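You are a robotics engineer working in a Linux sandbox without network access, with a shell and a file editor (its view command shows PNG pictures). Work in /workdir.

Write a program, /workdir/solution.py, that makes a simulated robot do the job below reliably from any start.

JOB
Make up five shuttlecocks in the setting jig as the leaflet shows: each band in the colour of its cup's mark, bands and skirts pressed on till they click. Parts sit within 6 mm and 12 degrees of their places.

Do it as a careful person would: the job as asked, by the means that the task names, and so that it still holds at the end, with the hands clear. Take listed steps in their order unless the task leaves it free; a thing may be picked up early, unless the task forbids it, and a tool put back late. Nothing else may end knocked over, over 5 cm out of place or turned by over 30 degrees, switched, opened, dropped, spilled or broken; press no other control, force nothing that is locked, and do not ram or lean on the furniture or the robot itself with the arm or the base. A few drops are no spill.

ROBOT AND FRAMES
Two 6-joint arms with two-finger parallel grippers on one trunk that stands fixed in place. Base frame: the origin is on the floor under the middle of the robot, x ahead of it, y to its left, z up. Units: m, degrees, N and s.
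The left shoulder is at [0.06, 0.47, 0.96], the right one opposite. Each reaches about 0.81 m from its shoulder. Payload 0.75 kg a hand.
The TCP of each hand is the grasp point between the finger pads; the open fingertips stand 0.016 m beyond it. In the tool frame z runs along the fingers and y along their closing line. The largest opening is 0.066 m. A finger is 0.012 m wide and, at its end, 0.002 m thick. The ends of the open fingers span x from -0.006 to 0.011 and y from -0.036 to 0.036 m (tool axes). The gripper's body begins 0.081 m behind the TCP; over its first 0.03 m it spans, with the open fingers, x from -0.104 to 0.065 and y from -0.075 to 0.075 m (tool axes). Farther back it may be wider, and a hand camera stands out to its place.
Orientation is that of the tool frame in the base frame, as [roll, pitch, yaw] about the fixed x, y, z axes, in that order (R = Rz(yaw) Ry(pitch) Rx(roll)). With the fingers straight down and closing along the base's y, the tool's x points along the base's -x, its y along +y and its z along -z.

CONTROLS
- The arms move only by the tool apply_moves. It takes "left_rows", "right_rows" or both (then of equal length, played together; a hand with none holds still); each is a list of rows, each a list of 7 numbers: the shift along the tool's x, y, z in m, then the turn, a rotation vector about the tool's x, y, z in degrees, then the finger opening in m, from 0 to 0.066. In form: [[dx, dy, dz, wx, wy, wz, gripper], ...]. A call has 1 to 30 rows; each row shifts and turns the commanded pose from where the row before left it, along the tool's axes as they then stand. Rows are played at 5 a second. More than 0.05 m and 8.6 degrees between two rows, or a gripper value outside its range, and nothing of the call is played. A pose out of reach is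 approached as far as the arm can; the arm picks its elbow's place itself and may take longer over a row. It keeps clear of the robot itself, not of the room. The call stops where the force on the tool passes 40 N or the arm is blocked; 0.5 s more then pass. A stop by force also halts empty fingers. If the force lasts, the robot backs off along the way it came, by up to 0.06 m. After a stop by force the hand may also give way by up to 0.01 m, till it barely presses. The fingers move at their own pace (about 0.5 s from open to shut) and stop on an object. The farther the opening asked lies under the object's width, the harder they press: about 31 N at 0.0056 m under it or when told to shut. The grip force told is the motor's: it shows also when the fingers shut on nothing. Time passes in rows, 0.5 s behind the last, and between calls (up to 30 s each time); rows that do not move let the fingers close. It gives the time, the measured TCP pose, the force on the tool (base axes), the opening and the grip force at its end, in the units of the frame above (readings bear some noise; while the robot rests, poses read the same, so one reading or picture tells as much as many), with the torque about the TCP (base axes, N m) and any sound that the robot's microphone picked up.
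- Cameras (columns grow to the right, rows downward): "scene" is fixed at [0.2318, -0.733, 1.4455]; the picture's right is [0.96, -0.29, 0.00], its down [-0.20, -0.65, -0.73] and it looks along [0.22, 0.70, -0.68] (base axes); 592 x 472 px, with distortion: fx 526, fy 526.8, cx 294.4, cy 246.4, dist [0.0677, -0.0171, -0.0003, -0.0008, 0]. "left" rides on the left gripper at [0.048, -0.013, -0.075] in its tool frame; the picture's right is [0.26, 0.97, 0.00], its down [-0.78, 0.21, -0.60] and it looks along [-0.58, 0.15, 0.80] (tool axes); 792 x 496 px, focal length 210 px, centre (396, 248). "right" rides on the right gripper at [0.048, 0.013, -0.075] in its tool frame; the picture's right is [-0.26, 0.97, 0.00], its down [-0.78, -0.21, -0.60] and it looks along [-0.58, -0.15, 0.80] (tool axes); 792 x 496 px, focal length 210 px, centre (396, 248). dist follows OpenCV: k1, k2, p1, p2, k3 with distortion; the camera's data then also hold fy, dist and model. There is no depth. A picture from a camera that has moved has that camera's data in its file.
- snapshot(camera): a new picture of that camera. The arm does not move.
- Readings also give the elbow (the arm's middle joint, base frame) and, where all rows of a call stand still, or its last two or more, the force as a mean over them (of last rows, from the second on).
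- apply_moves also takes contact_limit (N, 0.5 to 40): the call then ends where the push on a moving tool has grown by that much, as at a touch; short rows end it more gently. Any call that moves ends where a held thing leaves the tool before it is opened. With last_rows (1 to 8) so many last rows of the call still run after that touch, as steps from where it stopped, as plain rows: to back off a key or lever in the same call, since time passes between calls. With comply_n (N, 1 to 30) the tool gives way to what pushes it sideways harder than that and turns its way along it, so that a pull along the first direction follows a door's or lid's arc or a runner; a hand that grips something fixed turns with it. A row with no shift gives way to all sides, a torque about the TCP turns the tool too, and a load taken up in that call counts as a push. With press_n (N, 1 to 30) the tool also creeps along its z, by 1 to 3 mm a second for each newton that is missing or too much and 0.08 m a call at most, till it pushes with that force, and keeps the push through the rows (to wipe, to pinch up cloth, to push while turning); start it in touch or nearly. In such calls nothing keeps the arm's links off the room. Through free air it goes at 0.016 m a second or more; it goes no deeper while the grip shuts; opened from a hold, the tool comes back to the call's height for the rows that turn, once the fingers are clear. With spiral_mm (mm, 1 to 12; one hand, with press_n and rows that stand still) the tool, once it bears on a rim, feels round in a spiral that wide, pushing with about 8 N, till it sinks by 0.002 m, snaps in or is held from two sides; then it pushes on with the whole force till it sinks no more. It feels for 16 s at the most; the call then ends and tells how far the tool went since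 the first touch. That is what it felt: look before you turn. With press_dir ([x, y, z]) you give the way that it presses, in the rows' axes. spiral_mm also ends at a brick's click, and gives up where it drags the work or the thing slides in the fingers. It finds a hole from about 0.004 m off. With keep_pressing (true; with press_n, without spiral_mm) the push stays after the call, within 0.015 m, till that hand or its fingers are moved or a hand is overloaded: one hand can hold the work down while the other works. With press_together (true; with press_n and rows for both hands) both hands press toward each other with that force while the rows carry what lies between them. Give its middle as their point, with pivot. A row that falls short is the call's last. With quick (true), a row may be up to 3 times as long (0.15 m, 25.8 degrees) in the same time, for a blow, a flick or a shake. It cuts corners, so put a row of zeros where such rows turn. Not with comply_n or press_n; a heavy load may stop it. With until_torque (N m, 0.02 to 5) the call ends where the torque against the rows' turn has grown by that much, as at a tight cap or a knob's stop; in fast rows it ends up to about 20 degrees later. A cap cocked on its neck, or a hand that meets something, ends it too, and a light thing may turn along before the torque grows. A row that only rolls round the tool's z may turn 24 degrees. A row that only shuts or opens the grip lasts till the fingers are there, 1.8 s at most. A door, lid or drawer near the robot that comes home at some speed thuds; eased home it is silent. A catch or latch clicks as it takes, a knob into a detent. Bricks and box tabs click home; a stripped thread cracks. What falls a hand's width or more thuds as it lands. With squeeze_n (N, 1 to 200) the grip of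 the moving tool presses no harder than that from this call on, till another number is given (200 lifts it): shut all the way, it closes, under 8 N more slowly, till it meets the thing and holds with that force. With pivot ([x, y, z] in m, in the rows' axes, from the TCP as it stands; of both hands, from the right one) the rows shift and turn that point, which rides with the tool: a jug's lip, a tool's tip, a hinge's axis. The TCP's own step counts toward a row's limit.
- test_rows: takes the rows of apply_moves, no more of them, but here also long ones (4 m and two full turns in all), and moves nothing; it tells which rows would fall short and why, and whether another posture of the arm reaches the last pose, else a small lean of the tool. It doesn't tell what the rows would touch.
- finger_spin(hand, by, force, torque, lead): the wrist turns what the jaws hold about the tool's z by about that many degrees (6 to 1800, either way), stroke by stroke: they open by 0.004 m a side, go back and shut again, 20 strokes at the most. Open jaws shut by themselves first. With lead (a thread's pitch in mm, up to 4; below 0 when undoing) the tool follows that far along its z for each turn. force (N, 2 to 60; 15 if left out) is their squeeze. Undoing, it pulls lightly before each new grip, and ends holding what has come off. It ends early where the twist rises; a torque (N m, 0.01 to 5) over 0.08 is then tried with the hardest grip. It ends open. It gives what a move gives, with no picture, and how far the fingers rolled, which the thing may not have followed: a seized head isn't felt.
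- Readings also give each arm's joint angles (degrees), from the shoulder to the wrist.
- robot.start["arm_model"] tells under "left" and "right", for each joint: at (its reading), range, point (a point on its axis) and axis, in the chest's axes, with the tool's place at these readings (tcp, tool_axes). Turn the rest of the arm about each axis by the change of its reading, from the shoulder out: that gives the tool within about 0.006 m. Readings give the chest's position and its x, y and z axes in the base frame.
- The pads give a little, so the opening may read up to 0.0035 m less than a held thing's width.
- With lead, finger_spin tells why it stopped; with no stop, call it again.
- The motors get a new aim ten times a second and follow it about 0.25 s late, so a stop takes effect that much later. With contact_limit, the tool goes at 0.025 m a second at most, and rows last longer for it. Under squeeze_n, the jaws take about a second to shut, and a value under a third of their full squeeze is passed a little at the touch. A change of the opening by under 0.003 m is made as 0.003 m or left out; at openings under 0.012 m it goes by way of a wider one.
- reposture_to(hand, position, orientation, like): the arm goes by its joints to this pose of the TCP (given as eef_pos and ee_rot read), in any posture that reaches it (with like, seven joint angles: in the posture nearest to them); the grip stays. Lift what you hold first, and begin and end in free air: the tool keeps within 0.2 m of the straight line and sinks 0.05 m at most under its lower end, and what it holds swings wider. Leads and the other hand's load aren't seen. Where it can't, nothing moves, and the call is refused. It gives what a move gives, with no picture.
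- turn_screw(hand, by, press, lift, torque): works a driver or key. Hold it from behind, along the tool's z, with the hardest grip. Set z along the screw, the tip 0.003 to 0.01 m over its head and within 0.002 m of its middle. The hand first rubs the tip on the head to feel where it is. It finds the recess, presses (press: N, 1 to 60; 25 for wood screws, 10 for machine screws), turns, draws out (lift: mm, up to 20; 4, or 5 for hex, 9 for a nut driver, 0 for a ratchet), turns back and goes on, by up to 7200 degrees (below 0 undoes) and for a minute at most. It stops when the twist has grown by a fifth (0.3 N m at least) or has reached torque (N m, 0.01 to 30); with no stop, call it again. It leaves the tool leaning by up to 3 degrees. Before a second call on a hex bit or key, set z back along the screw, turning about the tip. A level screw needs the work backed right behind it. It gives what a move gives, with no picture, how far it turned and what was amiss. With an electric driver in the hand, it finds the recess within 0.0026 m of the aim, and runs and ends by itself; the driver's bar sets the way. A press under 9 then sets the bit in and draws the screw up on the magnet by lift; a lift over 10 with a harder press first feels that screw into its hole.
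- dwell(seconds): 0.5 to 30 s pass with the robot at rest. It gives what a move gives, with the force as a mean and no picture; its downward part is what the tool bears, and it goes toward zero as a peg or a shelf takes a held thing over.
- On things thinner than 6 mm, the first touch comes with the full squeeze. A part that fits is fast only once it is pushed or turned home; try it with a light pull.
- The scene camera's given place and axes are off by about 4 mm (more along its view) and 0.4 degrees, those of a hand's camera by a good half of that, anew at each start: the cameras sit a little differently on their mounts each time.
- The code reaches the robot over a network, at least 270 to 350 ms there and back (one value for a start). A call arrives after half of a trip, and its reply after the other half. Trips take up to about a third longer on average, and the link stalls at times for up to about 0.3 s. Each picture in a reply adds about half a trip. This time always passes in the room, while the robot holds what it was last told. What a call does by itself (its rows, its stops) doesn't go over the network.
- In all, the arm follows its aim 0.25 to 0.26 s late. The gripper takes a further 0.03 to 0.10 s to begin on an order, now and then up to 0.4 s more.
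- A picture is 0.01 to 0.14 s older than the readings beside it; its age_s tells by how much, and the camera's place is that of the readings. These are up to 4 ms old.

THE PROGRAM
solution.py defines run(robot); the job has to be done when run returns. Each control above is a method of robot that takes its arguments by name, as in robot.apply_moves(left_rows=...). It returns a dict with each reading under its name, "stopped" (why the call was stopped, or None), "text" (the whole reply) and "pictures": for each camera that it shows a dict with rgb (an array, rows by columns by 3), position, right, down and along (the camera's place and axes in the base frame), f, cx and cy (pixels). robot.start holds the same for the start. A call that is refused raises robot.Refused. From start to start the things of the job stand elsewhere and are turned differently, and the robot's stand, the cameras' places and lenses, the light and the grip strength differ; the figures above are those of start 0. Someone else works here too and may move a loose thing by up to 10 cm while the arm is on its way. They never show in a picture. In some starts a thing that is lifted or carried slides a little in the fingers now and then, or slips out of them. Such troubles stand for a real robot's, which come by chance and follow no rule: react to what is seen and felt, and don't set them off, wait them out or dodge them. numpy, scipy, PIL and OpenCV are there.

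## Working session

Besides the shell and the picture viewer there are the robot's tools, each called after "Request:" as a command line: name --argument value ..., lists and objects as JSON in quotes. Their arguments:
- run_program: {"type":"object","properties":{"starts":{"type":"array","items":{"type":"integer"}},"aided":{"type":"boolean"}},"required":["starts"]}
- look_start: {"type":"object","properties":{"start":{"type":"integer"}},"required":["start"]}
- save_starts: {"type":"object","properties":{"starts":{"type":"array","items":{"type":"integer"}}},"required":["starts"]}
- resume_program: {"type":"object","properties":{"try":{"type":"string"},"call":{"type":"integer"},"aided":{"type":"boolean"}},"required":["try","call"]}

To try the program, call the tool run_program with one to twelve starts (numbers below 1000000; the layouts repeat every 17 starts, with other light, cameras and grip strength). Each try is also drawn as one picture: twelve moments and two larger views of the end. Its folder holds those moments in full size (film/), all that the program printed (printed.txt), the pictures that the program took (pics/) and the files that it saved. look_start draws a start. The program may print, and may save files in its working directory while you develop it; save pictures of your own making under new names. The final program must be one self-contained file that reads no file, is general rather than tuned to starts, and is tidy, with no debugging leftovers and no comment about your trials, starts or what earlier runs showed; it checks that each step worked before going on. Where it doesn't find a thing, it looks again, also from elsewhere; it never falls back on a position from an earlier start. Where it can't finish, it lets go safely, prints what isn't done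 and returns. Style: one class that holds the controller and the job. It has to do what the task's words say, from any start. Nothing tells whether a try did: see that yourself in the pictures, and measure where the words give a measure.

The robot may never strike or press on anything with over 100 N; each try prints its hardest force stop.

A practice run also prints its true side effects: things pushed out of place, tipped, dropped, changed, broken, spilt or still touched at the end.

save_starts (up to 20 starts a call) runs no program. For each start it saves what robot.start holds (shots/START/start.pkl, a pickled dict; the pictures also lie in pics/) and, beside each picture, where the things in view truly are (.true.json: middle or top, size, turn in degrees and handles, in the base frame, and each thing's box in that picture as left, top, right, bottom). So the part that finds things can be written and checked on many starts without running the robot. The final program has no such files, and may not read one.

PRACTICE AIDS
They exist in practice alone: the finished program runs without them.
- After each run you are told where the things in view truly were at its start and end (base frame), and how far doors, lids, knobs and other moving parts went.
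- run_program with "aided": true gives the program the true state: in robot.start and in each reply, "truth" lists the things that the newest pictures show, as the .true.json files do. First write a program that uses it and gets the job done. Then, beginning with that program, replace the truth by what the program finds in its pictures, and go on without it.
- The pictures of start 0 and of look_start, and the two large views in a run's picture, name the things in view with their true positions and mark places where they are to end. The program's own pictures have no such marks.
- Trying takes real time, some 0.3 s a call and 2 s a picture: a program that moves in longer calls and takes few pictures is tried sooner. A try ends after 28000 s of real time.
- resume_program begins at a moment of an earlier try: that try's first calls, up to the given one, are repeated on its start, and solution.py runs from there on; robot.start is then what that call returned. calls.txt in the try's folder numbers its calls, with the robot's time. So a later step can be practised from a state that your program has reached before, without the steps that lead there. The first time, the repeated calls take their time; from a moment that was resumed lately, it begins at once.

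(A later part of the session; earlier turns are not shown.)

View /workdir/pics/a.png

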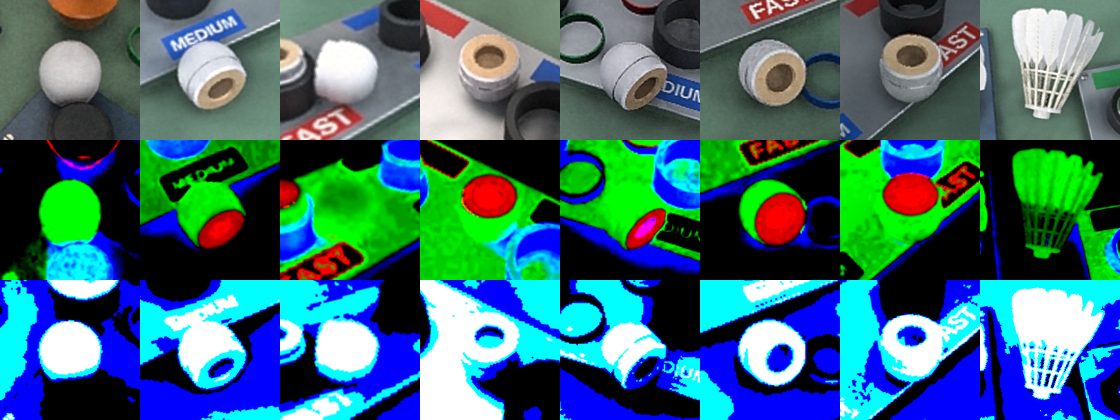

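```bash
cd /workdir && ls && wc -l src/*.py && cat mk.sh && ls runs | tail -30 && ls dev
```

```text
__pycache__
at.sh
dev
lg.sh
mk.sh
od2.sh
odd.sh
old
pics
runs
shots
solution.py
src
start0
sum.sh
tools_truth.py
  131 src/a_geom.py
  130 src/b_model.py
  276 src/c_vision.py
  140 src/d_plan.py
  252 src/e_core.py
  198 src/f_find.py
  112 src/g_route.py
  213 src/h_work.py
   10 src/z_run.py
 1462 total
#!/bin/sh
cd /workdir
if [ -n "$1" ]; then cat src/[a-y]_*.py dev/x_base.py dev/$1.py > solution.py; else cat src/*.py > solution.py; fi
python -m py_compile solution.py
019_start1
019_start2
019_start3
019_start6
019_start7
020_start1
021_start17
021_start18
021_start20
021_start21
021_start22
021_start24
021_start28
021_start30
022_start68
022_start69
022_start70
022_start71
022_start72
022_start74
022_start75
022_start79
022_start81
022_start84
023_start68
023_start71
023_start72
023_start74
023_start75
023_start77
ba.py
ba2.py
base.py
cam.py
carve.py
cases.py
cv.py
d1.py
d2.py
d3.py
ed.py
em.py
fing.py
kin.py
lib.py
mont.py
near.py
ov.py
p1.py
pic.py
pp.py
q.py
reg.py
show.py
sk.py
st.py
t1.py
t2.py
t3.py
t4.py
t5.py
t6.py
t7.py
t8.py
w1.py
x1.py
x2.py
x3.py
x4.py
x5.py
x6.py
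x7.py
x8.py
x9.py
x_base.py
z.py
```

```bash
cd /workdir && cat src/a_geom.py src/b_model.py src/c_vision.py
```

```text
"""Makes up five shuttlecocks in the setting jig: cork, band, skirt, then the cone.

Lengths are in mm, angles in radians and poses are 4 x 4 matrices, or stacks of them. The job is planned in the
station's frame: its origin lies on the table in line with the cork and band trays, x points to the jig, z up.
"""
import re
from collections import Counter
from contextlib import suppress
from copy import copy
from types import SimpleNamespace

import cv2
import numpy as np
from numpy.linalg import inv as inverse
from scipy.spatial.transform import Rotation

DEG = np.pi / 180
UP = np.array([0., 0., 1.])


# ---------------------------------------------------------------- poses and kinematics

SHOULDER = {'left': np.array([60., 470., 960.]), 'right': np.array([60., -470., 960.])}
UPPER_ARM, FOREARM, HAND = 305.85, 300., 199.7
OPEN = 66.


def turn(vector):
    return cv2.Rodrigues(np.array(vector, float))[0]


def in_plane(first, second, angle):
    axes = np.tile(np.eye(3), (*np.shape(angle), 1, 1))
    axes[..., first, first] = axes[..., second, second] = np.cos(angle)
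    axes[..., second, first], axes[..., first, second] = np.sin(angle), -np.sin(angle)
    return axes


def about_y(angle):
    return in_plane(2, 0, angle)


def about_z(angle):
    return in_plane(0, 1, angle)


def pose(place=(0, 0, 0), axes=np.eye(3)):
    result = np.zeros((*np.broadcast_shapes(np.shape(place)[:-1], axes.shape[:-2]), 4, 4))
    result[..., :3, :3], result[..., :3, 3], result[..., 3, 3] = axes, place, 1
    return result


def apply(frame, points):
    place = frame[..., None, :3, 3] if frame.ndim > 2 else frame[:3, 3]
    return np.asarray(points, float) @ frame[..., :3, :3].swapaxes(-1, -2) + place


def lifted(frame, height):
    return pose(np.multiply.outer(height, UP)) @ frame


def tilt_of(frame):
    return np.arccos(np.clip(frame[2, 2], -1, 1))


def nudge(step):
    """The pose that shifts by step[:3] and turns by the rotation vector step[3:]."""
    return pose(step[:3], turn(step[3:]))


def between(first, second):
    """The shift and the turn from one pose to another, in the axes that both are given in."""
    turned = Rotation.from_matrix(second[:3, :3] @ first[:3, :3].T).as_rotvec()
    return np.r_[second[:3, 3] - first[:3, 3], turned]


def carried_along(frame, before, after):
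    """Moves a frame as a round thing has moved from one pose to another, leaving out any spin about its axis."""
    return pose(after[:3, 3], turn(np.cross(before[:3, 2], after[:3, 2]))) @ pose(-before[:3, 3]) @ frame


def length(vectors):
    return np.linalg.norm(vectors, axis=-1)


def apart(first, second):
    """How far two poses lie from each other as seen from above."""
    return length(first[..., :2, 3] - second[..., :2, 3])


def unit(vectors):
    return vectors / np.maximum(length(vectors), 1e-9)[..., None]


def spread(*sigmas):
    return np.diag(np.square(np.hstack(sigmas), dtype=float))


def lattice(*values):
    """All combinations of the values, one to a row."""
    return np.stack(np.meshgrid(*values, indexing='ij'), -1).reshape(-1, len(values)).astype(float)


def forward(joints):
    """The tool's pose from the shoulder."""
    waist, shoulder, elbow, roll, pitch, spin = np.moveaxis(joints, -1, 0)
    upper = about_z(waist) @ about_y(shoulder)
    fore = upper @ about_y(elbow)
    axes = fore @ about_z(roll) @ about_y(pitch) @ about_z(spin)
    return pose(UPPER_ARM * upper[..., 2] + FOREARM * fore[..., 2] + HAND * axes[..., 2], axes)


def backward(tool):
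    """The joints for a pose from the shoulder; the elbow is never stretched out straight."""
    x, y, z = np.moveaxis(tool[..., :3, 3] - HAND * tool[..., :3, 2], -1, 0)
    elbow = np.arccos(np.clip((x * x + y * y + z * z - UPPER_ARM ** 2 - FOREARM ** 2) / (2 * UPPER_ARM * FOREARM), -.9, .975))
    shoulder = np.arctan2(np.hypot(x, y), z) - np.arctan2(FOREARM * np.sin(elbow), UPPER_ARM + FOREARM * np.cos(elbow))
    waist = np.arctan2(y, x)
    rest = about_y(-shoulder - elbow) @ about_z(-waist) @ tool[..., :3, :3]
    roll, pitch = np.arctan2(rest[..., 1, 2], rest[..., 0, 2]), np.arccos(np.clip(rest[..., 2, 2], -1, 1))
    rest = about_y(-pitch) @ about_z(-roll) @ rest
    return np.stack([waist, shoulder, elbow, roll, pitch, np.arctan2(rest[..., 1, 0], rest[..., 0, 0])], -1)


def weight_on(joints):
    """How much of the arm's weight each joint bears, on a scale of about one."""
    _, upper, elbow, roll, pitch, _ = np.moveaxis(joints, -1, 0)
    sine, cosine = np.sin(upper + elbow), np.cos(upper + elbow)
    fore = .7 * sine + .2 * (sine * np.cos(pitch) + cosine * np.cos(roll) * np.sin(pitch))
    return np.stack([0 * fore, np.sin(upper) + fore, fore, -sine * np.sin(roll) * np.sin(pitch),
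                     cosine * np.sin(pitch) + sine * np.cos(roll) * np.cos(pitch), 0 * fore], -1)


# ---------------------------------------------------------------- what the station, the parts and the hand are like

def circles(profile, count=32):
    """Points round the z axis at each (radius, height) of a profile."""
    angles = np.arange(count) * 2 * np.pi / count
    radius, height = np.array(profile, float).T[..., None]
    return np.stack([radius * np.cos(angles), radius * np.sin(angles), height + 0 * angles], -1).reshape(-1, 3)


def walk(corners, stride):
    """Points along a line through the corners, at most a stride apart."""
    return np.concatenate([np.linspace(start, end, int(length(np.subtract(end, start)) / stride) + 2)[:-1]
                           for start, end in zip(corners, corners[1:])] + [corners[-1:]])


def revolved(*profile):
    """Points all over a round thing."""
    return circles(walk(profile, 2), int(3 * max(profile)[0]))


def loft(stride, *sections):
    """Points all over a block that runs through rectangles, each given as (z, x from, x to, y from, y to)."""
    points, levels = [], walk(sections, 1.3 * stride)
    for number, (z, *sides) in enumerate(levels):
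        xs, ys = (np.linspace(low, high, int((high - low) / stride) + 2) for low, high in (sides[:2], sides[2:]))
        ends = number in (0, len(levels) - 1)
        points += [lattice(xs, ys, z)] if ends else [lattice(xs, sides[2:], z), lattice(sides[:2], ys, z)]
    return np.concatenate(points)


TABLE_HEIGHT = 740.
CUPS = [(130, y) for y in (188, 104, 20, -64, -148)]
CUP = revolved((0, 8), (13.3, 8), (13.3, 22.8), (17.5, 22.8))
COLOURS = ('red', 'green', 'blue')
# Plates: middle, half size, height of the top and of the edge that faces a camera, colour, colour around.
PLATES = [((130, 20), (39.9, 199.9), 6.1, 4.6, 'pale', 'table'), ((0, 120), (24, 125), 4, .3, 'tray', 'table'),
          ((0, -170), (24, 125), 4, .3, 'tray', 'table'), ((110, 350), (114, 66), 4, .3, 'tray', 'table')]
MARKS = [((x + side, y), (6.9, 19.9), 6.9, 6.9, 'mark', 'pale') for x, y in CUPS for side in (29, -29)]
LEAFLET = np.array([(0, -210, 0), (0, 210, 0), (148, 210, 257), (148, -210, 257), (200, 210, 0), (200, -210, 0)], float)

# The parts are round, and profiles give (radius, height) from a part's foot up.
# size: how large it is; bulk: the height of its widest part; lying: the tilts at which it can come to rest.
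# pieces: the convex pieces that make its outline, each with how far its colour goes inward; slop: how ragged that is.
# rings: circles on it, as radius (below zero round a hole), height, both layers, depth, slop and shading.
# blur: the shift and the degrees by which the hand's camera can misjudge it between the fingers.
# seats: its places on the tray; holder: their shape. Its foot is at seated there and at fitted in the jig, and from
# entry above that it has to be in line.
KINDS = {
    'cork': SimpleNamespace(
        shape=revolved((0, 0), (4, 0), (11, 5.5), (13, 12), (13, 17), (12, 22.6), (0, 22.6)),
        height=22.6, size=26., bulk=12., lying=(90, 30, 60, 180), colour='cork', slop=.3, blur=(1.4, 4),
        pieces=[(6, [(4, -1.5), (8.3, .9), (11, 3.9), (12.4, 6.9), (13, 10.9), (13, 16.7), (11.7, 22)])],
        rings=[(11.4, 22, 'tan', 'not tan', 5, .8, -1), (-6, 22, 'tan', 'dark', 5, .1, 0)],
        seats=[(0, y) for y in (216, 168, 120, 72, 24)], holder=revolved((0, 6), (12, 6), (12, 11), (14.5, 11)),
        seated=6., fitted=8.4, entry=10.),
    'band': SimpleNamespace(
        shape=revolved((13, 0), (13, 5.7)),
        height=5.7, size=20., bulk=3., lying=(30, 90), colour='mark', blur=(3.5, 12),
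        pieces=[], rings=[(12.5, 2.85, None, None, 3, .2, 0)],
        seats=[(0, y) for y in (-74, -122, -170, -218, -266)], holder=revolved((0, 19), (10, 19), (10, 16), (13, 16)),
        seated=16., fitted=25., entry=6.),
    'skirt': SimpleNamespace(
        shape=revolved((0, 0), (5.5, 0), (5.5, 5.2), (12.8, 5.2), (32, 63), (30, 67)),
        height=67., size=60., bulk=52., lying=(72, 45, 180), colour='pale', slop=.8, blur=(.5, 1),
        pieces=[(20, [(12.8, 5.2), (31.2, 55), (33, 64), (31, 67)])],
        rings=[(14.5, 18, 'thread', 'thread', 3, .1, 0), (18.25, 30.2, 'thread', 'thread', 3, .1, 0)],
        seats=[(65, 308), (155, 308), (20, 392), (110, 392), (200, 392)],
        holder=revolved((0, 7), (8, 7), (8, 12), (15, 12)), seated=7., fitted=25.6, entry=5.2),
    'cone': SimpleNamespace(
        shape=revolved((0, 0), (14, 0), (18.4, 15), (3.6, 15), (3.6, 50), (8.3, 50), (8.3, 69.5), (0, 69.5)),
        height=69.5, size=40., bulk=12., lying=(101, 74), colour='orange', slop=.2, blur=(5, 4),
        pieces=[(18, [(14, 0), (18.4, 15)]), (4, [(3.6, 15), (3.6, 50)]), (8, [(8.3, 50), (8.3, 69.5)])], rings=[],
        seats=[], holder=None, seated=0., fitted=42., entry=11.)}
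# The leaflet's order: the first shuttlecock on its own, then the other four, one kind of part after the other.
# The tall parts begin at the end that is farthest from where they are kept.
STEPS = [(kind, 0) for kind in KINDS] + [(kind, 5 - cup if kind == 'skirt' else cup) for kind in KINDS for cup in range(1, 5)]

# Colours as log(G / R) and log(B / G), counted from the table's, and how far they may stray.
HUES = {'table': (0, 0, .2), 'tray': (0, .5, .35), 'pale': (-.29, .24, .22), 'red': (-1.6, .25, .9),
        'green': (.7, -.4, .65), 'blue': (.45, .9, .6), 'orange': (-1.1, -.8, .8), 'tan': (-.55, -.05, .3)}
LAYERS = [*HUES, 'mark', 'cork', 'dark', 'thread']

HAND_CAMERA = {'left': pose((47.6, -12.25, -74.87), about_z(-14.83 * DEG) @ about_y(-36.63 * DEG) @ about_z(90 * DEG)),
               'right': pose((47.58, 11.98, -74.36), about_z(14.84 * DEG) @ about_y(-36.63 * DEG) @ about_z(90 * DEG))}
# The finger on the tool's +y side, counted from its pad: its crisp edges, and the corners of a hull round it.
FINGER_EDGES = [((-2.9, .27, 12.65), (-23.03, 5.79, -43.85), 24), ((5.1, .03, 16.11), (.55, -.03, 16.02), 4),
                ((15.74, 17.85, -21.53), (8.83, 3.84, 11.83), 16)]
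FINGER_HULL = np.array([(-2, 0, 16), (8, 0, 16), (8, 2.1, 16), (-2, 2.1, 16), (-26, 6.4, -51), (29, 6, -51),
                        (17, 20, -25), (-15, 27, -40), (19, 27, -38)], float)
FINGERTIPS = np.array([2.8, 0, 16])
FINGER_ROOT = lattice((-27, 29), (6, 27), (-48, -74))
PALM = lattice((-116, 25), (-100, 100), (-74, -110))
FINGER = loft(6, (16, -2, 8, 0, 2), (-40, -22, 26, 5, 27), (-74, -27, 29, 6, 27))
BODY = np.concatenate([loft(10, (-74, -41, 27, -77, 77), (-110, -41, 27, -77, 77)),
                       loft(10, (-70, 27, 66, -25, 25), (-111, 27, 66, -25, 25)),
                       loft(10, (-90, -116, -41, -23, 23), (-140, -116, -41, -23, 23)),
                       loft(16, (-110, -35, 35, -35, 35), (-230, -35, 35, -35, 35))])


def hand_shape(opening):
    finger = FINGER + (0, opening / 2, 0)
    return np.concatenate([finger, finger * (1, -1, 1), BODY])


def hand_hulls(opening):
    """What its own camera sees of a hand."""
    return [PALM] + [(hull + (0, opening / 2, 0)) * (1, side, 1) for hull in (FINGER_HULL, FINGER_ROOT) for side in (1, -1)]


def layer(name):
    """The index of a colour layer of a picture; 'not red' stands for all that isn't red."""
    return LAYERS.index(name[4:]) + len(LAYERS) if name.startswith('not ') else LAYERS.index(name)


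def station_edges():
    """Points along the plates' edges: x, y, both heights, outward direction, depth of the plate, both layers."""
    rows = []
    for middle, half, top, facing, inside, outside in PLATES + MARKS:
        for out in np.array([(1, 0), (-1, 0), (0, 1), (0, -1)]):
            along = abs(out[::-1])
            count = int(along @ half)
            for part in (np.arange(count) + 1) / (count + 1) * 2 - 1:
                rows.append([*(middle + (out + part * along) * half), top, facing, *out, abs(out) @ half,
                             layer(inside), layer(outside)])
    return np.array(rows)


STATION_EDGES = station_edges()


# ---------------------------------------------------------------- pictures

def develop(picture, table=None):
    """Turns a picture into a pinhole view with soft colour layers; table is the table's hue, if it is known."""
    focal = np.array([picture['f'], picture.get('fy', picture['f'])])
    centre = np.array([picture['cx'], picture['cy']]) - .5
    rgb = np.asarray(picture['rgb'], np.float32)
    if 'dist' in picture:
        lens = np.array([[focal[0], 0, centre[0]], [0, focal[1], centre[1]], [0, 0, 1]])
        rgb = cv2.undistort(rgb, lens, np.array(picture['dist'], float))
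    rgb = cv2.GaussianBlur(rgb, (0, 0), .8)
    red, green, blue = cv2.split(np.log(rgb + 4))
    first, second = green - red, blue - green
    bare = (first - second > .25) & (first > 0) & (second < .1) & (rgb[..., 1] > 45)
    if table is not None:
        bare &= np.hypot(first - table[0], second - table[1]) < .15
    if bare.sum() > 3000:
        table = [float(np.median(channel[bare][::7])) for channel in (first, second, rgb[..., 1])]
    table = table or [.29, -.24, 120.]
    first, second = first - table[0], second - table[1]
    light = np.maximum(np.maximum(rgb[..., 0], rgb[..., 1]), rgb[..., 2]) / table[2]
    lit = np.clip((light - .25) / .15, 0, 1)
    maps = {name: np.clip(2 - 2 / stray * cv2.magnitude(first - a, second - b), 0, 1) * lit
            for name, (a, b, stray) in HUES.items()}
    maps['mark'] = np.maximum(np.maximum(maps['red'], maps['green']), maps['blue'])
    maps['tan'] = np.maximum(maps['tan'], (rgb[..., 0] > 238) & (rgb[..., 2] < rgb[..., 1] - 12) & (maps['orange'] < .5))
    maps['cork'] = np.minimum(maps['pale'] + maps['tan'] + (rgb.min(2) > 225), 1)
    maps['dark'] = np.clip((.65 - light) / .15, 0, 1)
    maps['thread'] = np.minimum(light / 2, 1)
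    return SimpleNamespace(rgb=rgb, layers=np.array([np.uint8(255 * maps[name]) for name in LAYERS]), table=table,
                           focal=focal, centre=centre, clear=np.pad(np.ones(np.subtract(light.shape, 2), np.uint8), 1))


def project(view, points):
    """The pixels of points that are given in the camera's frame."""
    return points[..., :2] / np.maximum(points[..., 2:], 1.) * view.focal + view.centre


def fill_hull(mask, pixels, value=1):
    corners = cv2.convexHull(np.round(np.clip(pixels, -9000, 9000) * 8).astype(np.int32))
    cv2.fillConvexPoly(mask, corners, value, cv2.LINE_8, 3)


def covered(view, clouds):
    """A view in which nothing is looked for within the hulls of these sets of points."""
    mask = np.zeros_like(view.clear)
    for points in clouds:
        points = apply(inverse(view.pose), points)
        if points[:, 2].max() > 5:
            fill_hull(mask, project(view, points[points[:, 2] > 5]))
    return SimpleNamespace(**{**vars(view), 'clear': view.clear & ~cv2.dilate(mask, np.ones((5, 5), np.uint8))})


def cells(view, pixels):
    return tuple(np.clip(pixels[..., 1 - axis] + .5, 0, view.clear.shape[axis] - 1).astype(int) for axis in (0, 1))


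def visible(view, pixels):
    return view.clear[cells(view, pixels)]


def share(view, pixels, layers):
    """How far the pixels belong to the given layers; zero outside the picture and where it is covered."""
    row, column = cells(view, pixels)
    return abs((layers >= len(LAYERS)) - view.layers[layers % len(LAYERS), row, column] / 255) * view.clear[row, column]


def pixels_of(view, points):
    """The pixels of points that are given in the station's frame."""
    return project(view, apply(inverse(view.pose), points))


def sample(image, pixels):
    return cv2.remap(image, pixels.astype(np.float32), None, cv2.INTER_LINEAR, borderMode=cv2.BORDER_REPLICATE)


def pixel_motion(view, frame, points):
    """The pixels of points that ride on a frame, and how they move when that frame is nudged."""
    seen = apply(frame, points)
    depth = np.maximum(seen[:, 2], 1.)[:, None, None]
    shift = (frame[:2, :3] - seen[:, :2, None] / depth * frame[2, :3]) * view.focal[:, None] / depth
    return project(view, seen), np.concatenate([shift, np.cross(points[:, None], shift)], 2)


def edge_set(view, frame, points, along, inside, outside, depth=50., slop=.1, shaded=0):
    """Describes the edge points that lie in the picture; seen along an edge, its inside is to the right.

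    depth tells how far the inside colour goes on and slop how well the edge is known, both in mm. shaded is 1
    where shadows may fall outside the edge, and -1 where they may lie inside it.
    """
    pixels, motion = pixel_motion(view, frame, points)
    distance = apply(frame, points)[:, 2]
    keep = (distance > 20) & (abs(pixels - view.centre) < view.centre + 20).all(1)
    normal = unit(np.einsum('nij,nj->ni', motion[:, :, :3], along)[:, ::-1] * (1, -1))
    scale = view.focal[0] / np.maximum(distance, 1)
    fields = dict(inside=inside, outside=outside, depth=depth * scale, sigma=np.hypot(.6, slop * scale), shaded=shaded)
    return SimpleNamespace(points=points[keep], pixels=pixels[keep], motion=motion[keep], normal=normal[keep],
                           **{name: np.broadcast_to(value, keep.shape)[keep] for name, value in fields.items()})


def margins(edges, most=2.5):
    """How far to both sides of the edges their colours are judged."""
    rings = np.isin(edges.outside, [layer(colour) for colour in COLOURS])
    return np.where(rings, edges.depth + 1.5, np.clip(edges.depth, 1.5, most))[:, None] * edges.normal


def agreement(view, pixels, out, inside, outside):
    """How well the colours either side of the pixels suit an edge.

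    A cork also stands out by being brighter, a thread is brighter than both its sides, and a band is a line of colour.
    """
    inner, outer = share(view, pixels - out, inside), share(view, pixels + out, outside)
    lines, bright = inside == outside, np.isin(inside, [layer('cork'), layer('tan')])
    if not (lines | bright).any():
        return inner * outer
    within, upon, without = (share(view, pixels + side * out, layer('thread')) for side in (-1, 0, 1))
    thread = np.clip(12 * (upon - np.maximum(within, without)), 0, 1)
    band = share(view, pixels, inside) * (1 - outer) * (1 - inner / 2)
    cork = inner * np.maximum(outer, np.clip(9.3 - 10 * without / (within + 1e-3), 0, 1))
    return np.select([inside == layer('thread'), lines, bright], [thread, band, cork], inner * outer) * (within * without > 0)


def find_edges(view, edges, reach):
    """How many pixels outward each edge truly lies, and whether it was found."""
    rings = (edges.inside == edges.outside) & (edges.inside != layer('thread'))
    reach += int(edges.depth[rings].max(initial=0))
    steps = np.arange(-reach - 4, reach + 4.1, .5)
    line = edges.pixels[:, None] + steps[:, None] * edges.normal[:, None]
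    aside = edges.normal[:, None, ::-1] * (1., -1.)
    each, index = np.arange(len(line)), np.arange(8, len(steps) - 8)
    match = agreement(view, line[:, index], margins(edges)[:, None], edges.inside[:, None], edges.outside[:, None])
    nearest = index[(match - .01 * abs(steps[index])).argmax(1)]
    match = match * (abs(index - nearest[:, None]) < 10)
    at = np.clip(np.round(match @ index / np.maximum(match.sum(1), 1e-6)).astype(int), index[0], index[-1])
    found = match[each, at - index[0]] > .4
    if rings.all():
        near = abs(steps - steps[at, None]) <= edges.depth[:, None] + 2
        colour = sample(view.layers[edges.inside[0]], line) * near
        return colour @ steps / (colour.sum(1) + 1e-6), found & (visible(view, line) >= near).all(1)
    colours = sample(view.rgb, line) + sample(view.rgb, line + aside) + sample(view.rgb, line - aside)
    within, without = colours[each, at - 5], colours[each, at + 5]
    shadow = unit(np.where(edges.shaded[:, None] > 0, without, within)) * abs(edges.shaded[:, None])
    contrast = without - within
    contrast = contrast - shadow * (contrast * shadow).sum(1, keepdims=True)
    level = np.einsum('nsc,nc->ns', colours, contrast)
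    slope = np.pad(level[:, 4:] - level[:, :-4], ((0, 0), (2, 2)))
    threads, level = edges.inside == layer('thread'), colours.sum(2)
    slope[threads, 3:-3] = (2 * level[:, 3:-3] - level[:, 6:] - level[:, :-6])[threads]
    at = np.where(abs(np.arange(len(steps)) - at[:, None]) <= 4, slope, -np.inf).argmax(1)
    before, peak, after = slope[each, at - 1], slope[each, at], slope[each, at + 1]
    found &= (peak >= before) & (peak >= after) & (edges.depth > 3)
    return steps[at] + np.clip(.25 * (before - after) / np.minimum(before - 2 * peak + after, -1e-6), -.5, .5), found


def rough_fit(sights, doubt, outline):
    """Searches the likely nudges of a frame for the one that puts the right colours on both sides of its edges."""
    random = np.random.default_rng(0)
    step, scatter, weight = np.zeros(6), doubt, inverse(doubt)
    for count, margin in ((2500, 10), (800, 7), (600, 5), (500, 4), (500, 3)):
        sets = [outline(view, frame @ nudge(step)) for view, frame in sights]
        motion = np.concatenate([edges.motion for edges in sets] or [[]])
        if not len(motion) or np.percentile(np.einsum('nij,jk,nik->n', motion, doubt, motion), 80) ** .5 < .6 * margin:
            continue
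        some = slice(None, None, 1 + len(motion) // 350)
        tries = random.standard_normal((count, 6)) @ np.linalg.cholesky(scatter).T
        tries[0] = 0
        score = -.5 * ((tries + step) @ weight * (tries + step)).sum(1)
        for (view, _), edges in zip(sights, sets):
            pixels = edges.pixels[some] + np.tensordot(tries, edges.motion[some], (1, 2))
            score += agreement(view, pixels, margins(edges, margin)[some], edges.inside[some], edges.outside[some]).sum(1)
        best = tries[np.argsort(-score)[:25]]
        step, scatter = step + best[0], (best - best[0]).T @ (best - best[0]) / len(best) + .003 * doubt
    return step


def fit(sights, doubt, outline):
    """Finds the nudge that lays an outline onto pictures, and the doubt that is left about it.

    Each sight is a view together with the pose that the outline's frame is believed to have in its camera.
    """
    step, weight = rough_fit(sights, doubt, outline), inverse(doubt)
    for reach in (5, 3, 2, 2):
        table = []
        for view, frame in sights:
            edges = outline(view, frame @ nudge(step))
            if len(edges.pixels) >= 5:
                offset, found = find_edges(view, edges, reach)
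                rows = np.c_[np.einsum('ni,nij->nj', edges.normal, edges.motion), offset] / edges.sigma[:, None]
                table.append(np.c_[rows, found, visible(view, edges.pixels) * (found | (edges.depth > 3))])
        if not table:
            return SimpleNamespace(step=np.zeros(6), doubt=doubt, hits=0, shown=0, quality=0.)
        table, change = np.concatenate(table), np.zeros(6)
        rows, (offset, found, shown) = table[:, :6], table[:, 6:].T
        for width in (reach, reach, 1.5, 1., .8, .8):
            trust = found / (1 + ((offset - rows @ change) / width) ** 2)
            known = rows.T @ (rows * trust[:, None]) + weight
            change = np.linalg.solve(known, rows.T @ (trust * offset) - weight @ step)
        step = step + change
    hits = found @ (abs(offset - rows @ change) < 1.5)
    return SimpleNamespace(step=step, doubt=inverse(known), hits=int(hits), shown=int(shown.sum()), quality=hits / (shown.sum() + 5))


def likeness(views, outline, places, margin=2.5):
    """For poses that lie close together: how much of the outline is borne out, and how many of its points show."""
    borne, shown = np.zeros((2, len(places)))
    for view in views:
        frames = inverse(view.pose) @ places
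        edges = outline(view, frames[len(frames) // 2])
        pixels, out = project(view, apply(frames, edges.points)), margins(edges, margin)
        borne += agreement(view, pixels, out, edges.inside, edges.outside).sum(1)
        shown += (visible(view, pixels + out) & visible(view, pixels - out)).sum(1)
    return borne / (shown + 10), shown


def station_outline(tool):
    """The station's edges as they ride on a frame whose pose in the station is believed to be tool."""
    def outline(view, frame):
        eye = tool @ inverse(frame)
        ends = [project(view, apply(inverse(eye), STATION_EDGES[:, :3] + STATION_EDGES[:, [5, 4, 4]] * (way, -way, 0)))
                for way in (1, -1)]
        table = STATION_EDGES[np.arange(len(STATION_EDGES)) * .618034 % 1 < length(ends[0] - ends[1]) / 5]
        facing = ((eye[:2, 3] - table[:, :2]) * table[:, 4:6]).sum(1) > 0
        side = facing & (table[:, 2] != table[:, 3])
        points = np.c_[table[:, :2], np.where(facing, table[:, 3], table[:, 2])]
        out = np.c_[table[:, 4:6], np.zeros(len(table))]
        slant = length(np.cross(unit(eye[:3, 3] - points), out))
        return edge_set(view, frame, apply(inverse(tool), points), np.cross(out, UP) @ tool[:3, :3], table[:, 7].astype(int),
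                        table[:, 8].astype(int), table[:, 6] * slant, np.where(side, 1., .3), np.where(side, -1, 1))
    return outline


def finger_outline(opening):
    points, along = [], []
    for side in (1, -1):
        for start, end, count in FINGER_EDGES:
            points += list((np.linspace(start, end, count) + (0, opening / 2, 0)) * (1, side, 1))
            along += count * [np.subtract(start, end) * (1, side, 1) * side]
    return lambda view, frame: edge_set(view, frame, np.array(points), np.array(along), layer('dark'), layer('not dark'))


def part_outline(kind, colour=None, floor=-1.):
    """The edges and lines that a part shows above a height, as they ride on its own frame."""
    model = KINDS[kind]
    pieces = [(circles(profile), depth) for depth, profile in model.pieces]

    def outline(view, frame):
        hulls, rows, eye = [], [], inverse(frame)[:3, 3]
        for points, depth in pieces:
            pixels = project(view, apply(frame, points))
            order = cv2.convexHull(pixels.astype(np.float32), returnPoints=False)[:, 0]
            order = np.r_[order, order[0]]
            hulls.append((points[order], pixels[order], depth))
        for points, pixels, depth in hulls:
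            walked = np.r_[0, np.cumsum(length(np.diff(pixels, axis=0)) + 1e-6)]
            stops = np.linspace(0, walked[-1], int(np.clip(walked[-1] / 2.5, 4, 120)), endpoint=False)
            spots = np.transpose([np.interp(stops, walked, column) for column in points.T])
            keep, seen = spots[:, 2] > floor, project(view, apply(frame, spots))
            for _, corners, _ in hulls:
                if corners is not pixels:
                    normals = unit(np.diff(corners, axis=0)[:, ::-1] * (1, -1))
                    keep &= (seen @ normals.T - (corners[1:] * normals).sum(1)).max(1) > 3
            along = np.diff(points, axis=0)[np.searchsorted(walked, stops, 'right') - 1]
            look = layer(model.colour), layer('not ' + model.colour), depth, model.slop, 0
            rows.append(np.c_[spots, along, np.tile(look, (len(spots), 1))][keep])
        for radius, height, inside, outside, *look in model.rings:
            sight = eye - height * UP
            if inside == 'tan' and unit(sight)[2] < .25 or inside == 'thread' and length(sight) > view.focal[0]:
                continue
            spots = circles([(radius, height)], int(np.clip(3.5 * abs(radius) * view.focal[0] / length(sight), 4, 72)))
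            look = layer(inside or colour), layer(outside or colour), *look
            rows.append(np.c_[spots, np.sign(radius) * np.cross(spots, UP), np.tile(look, (len(spots), 1))])
        rows = np.concatenate(rows)
        return edge_set(view, frame, rows[:, :3], rows[:, 3:6], *rows[:, 6:8].T.astype(int), *rows[:, 8:].T)
    return outline
```

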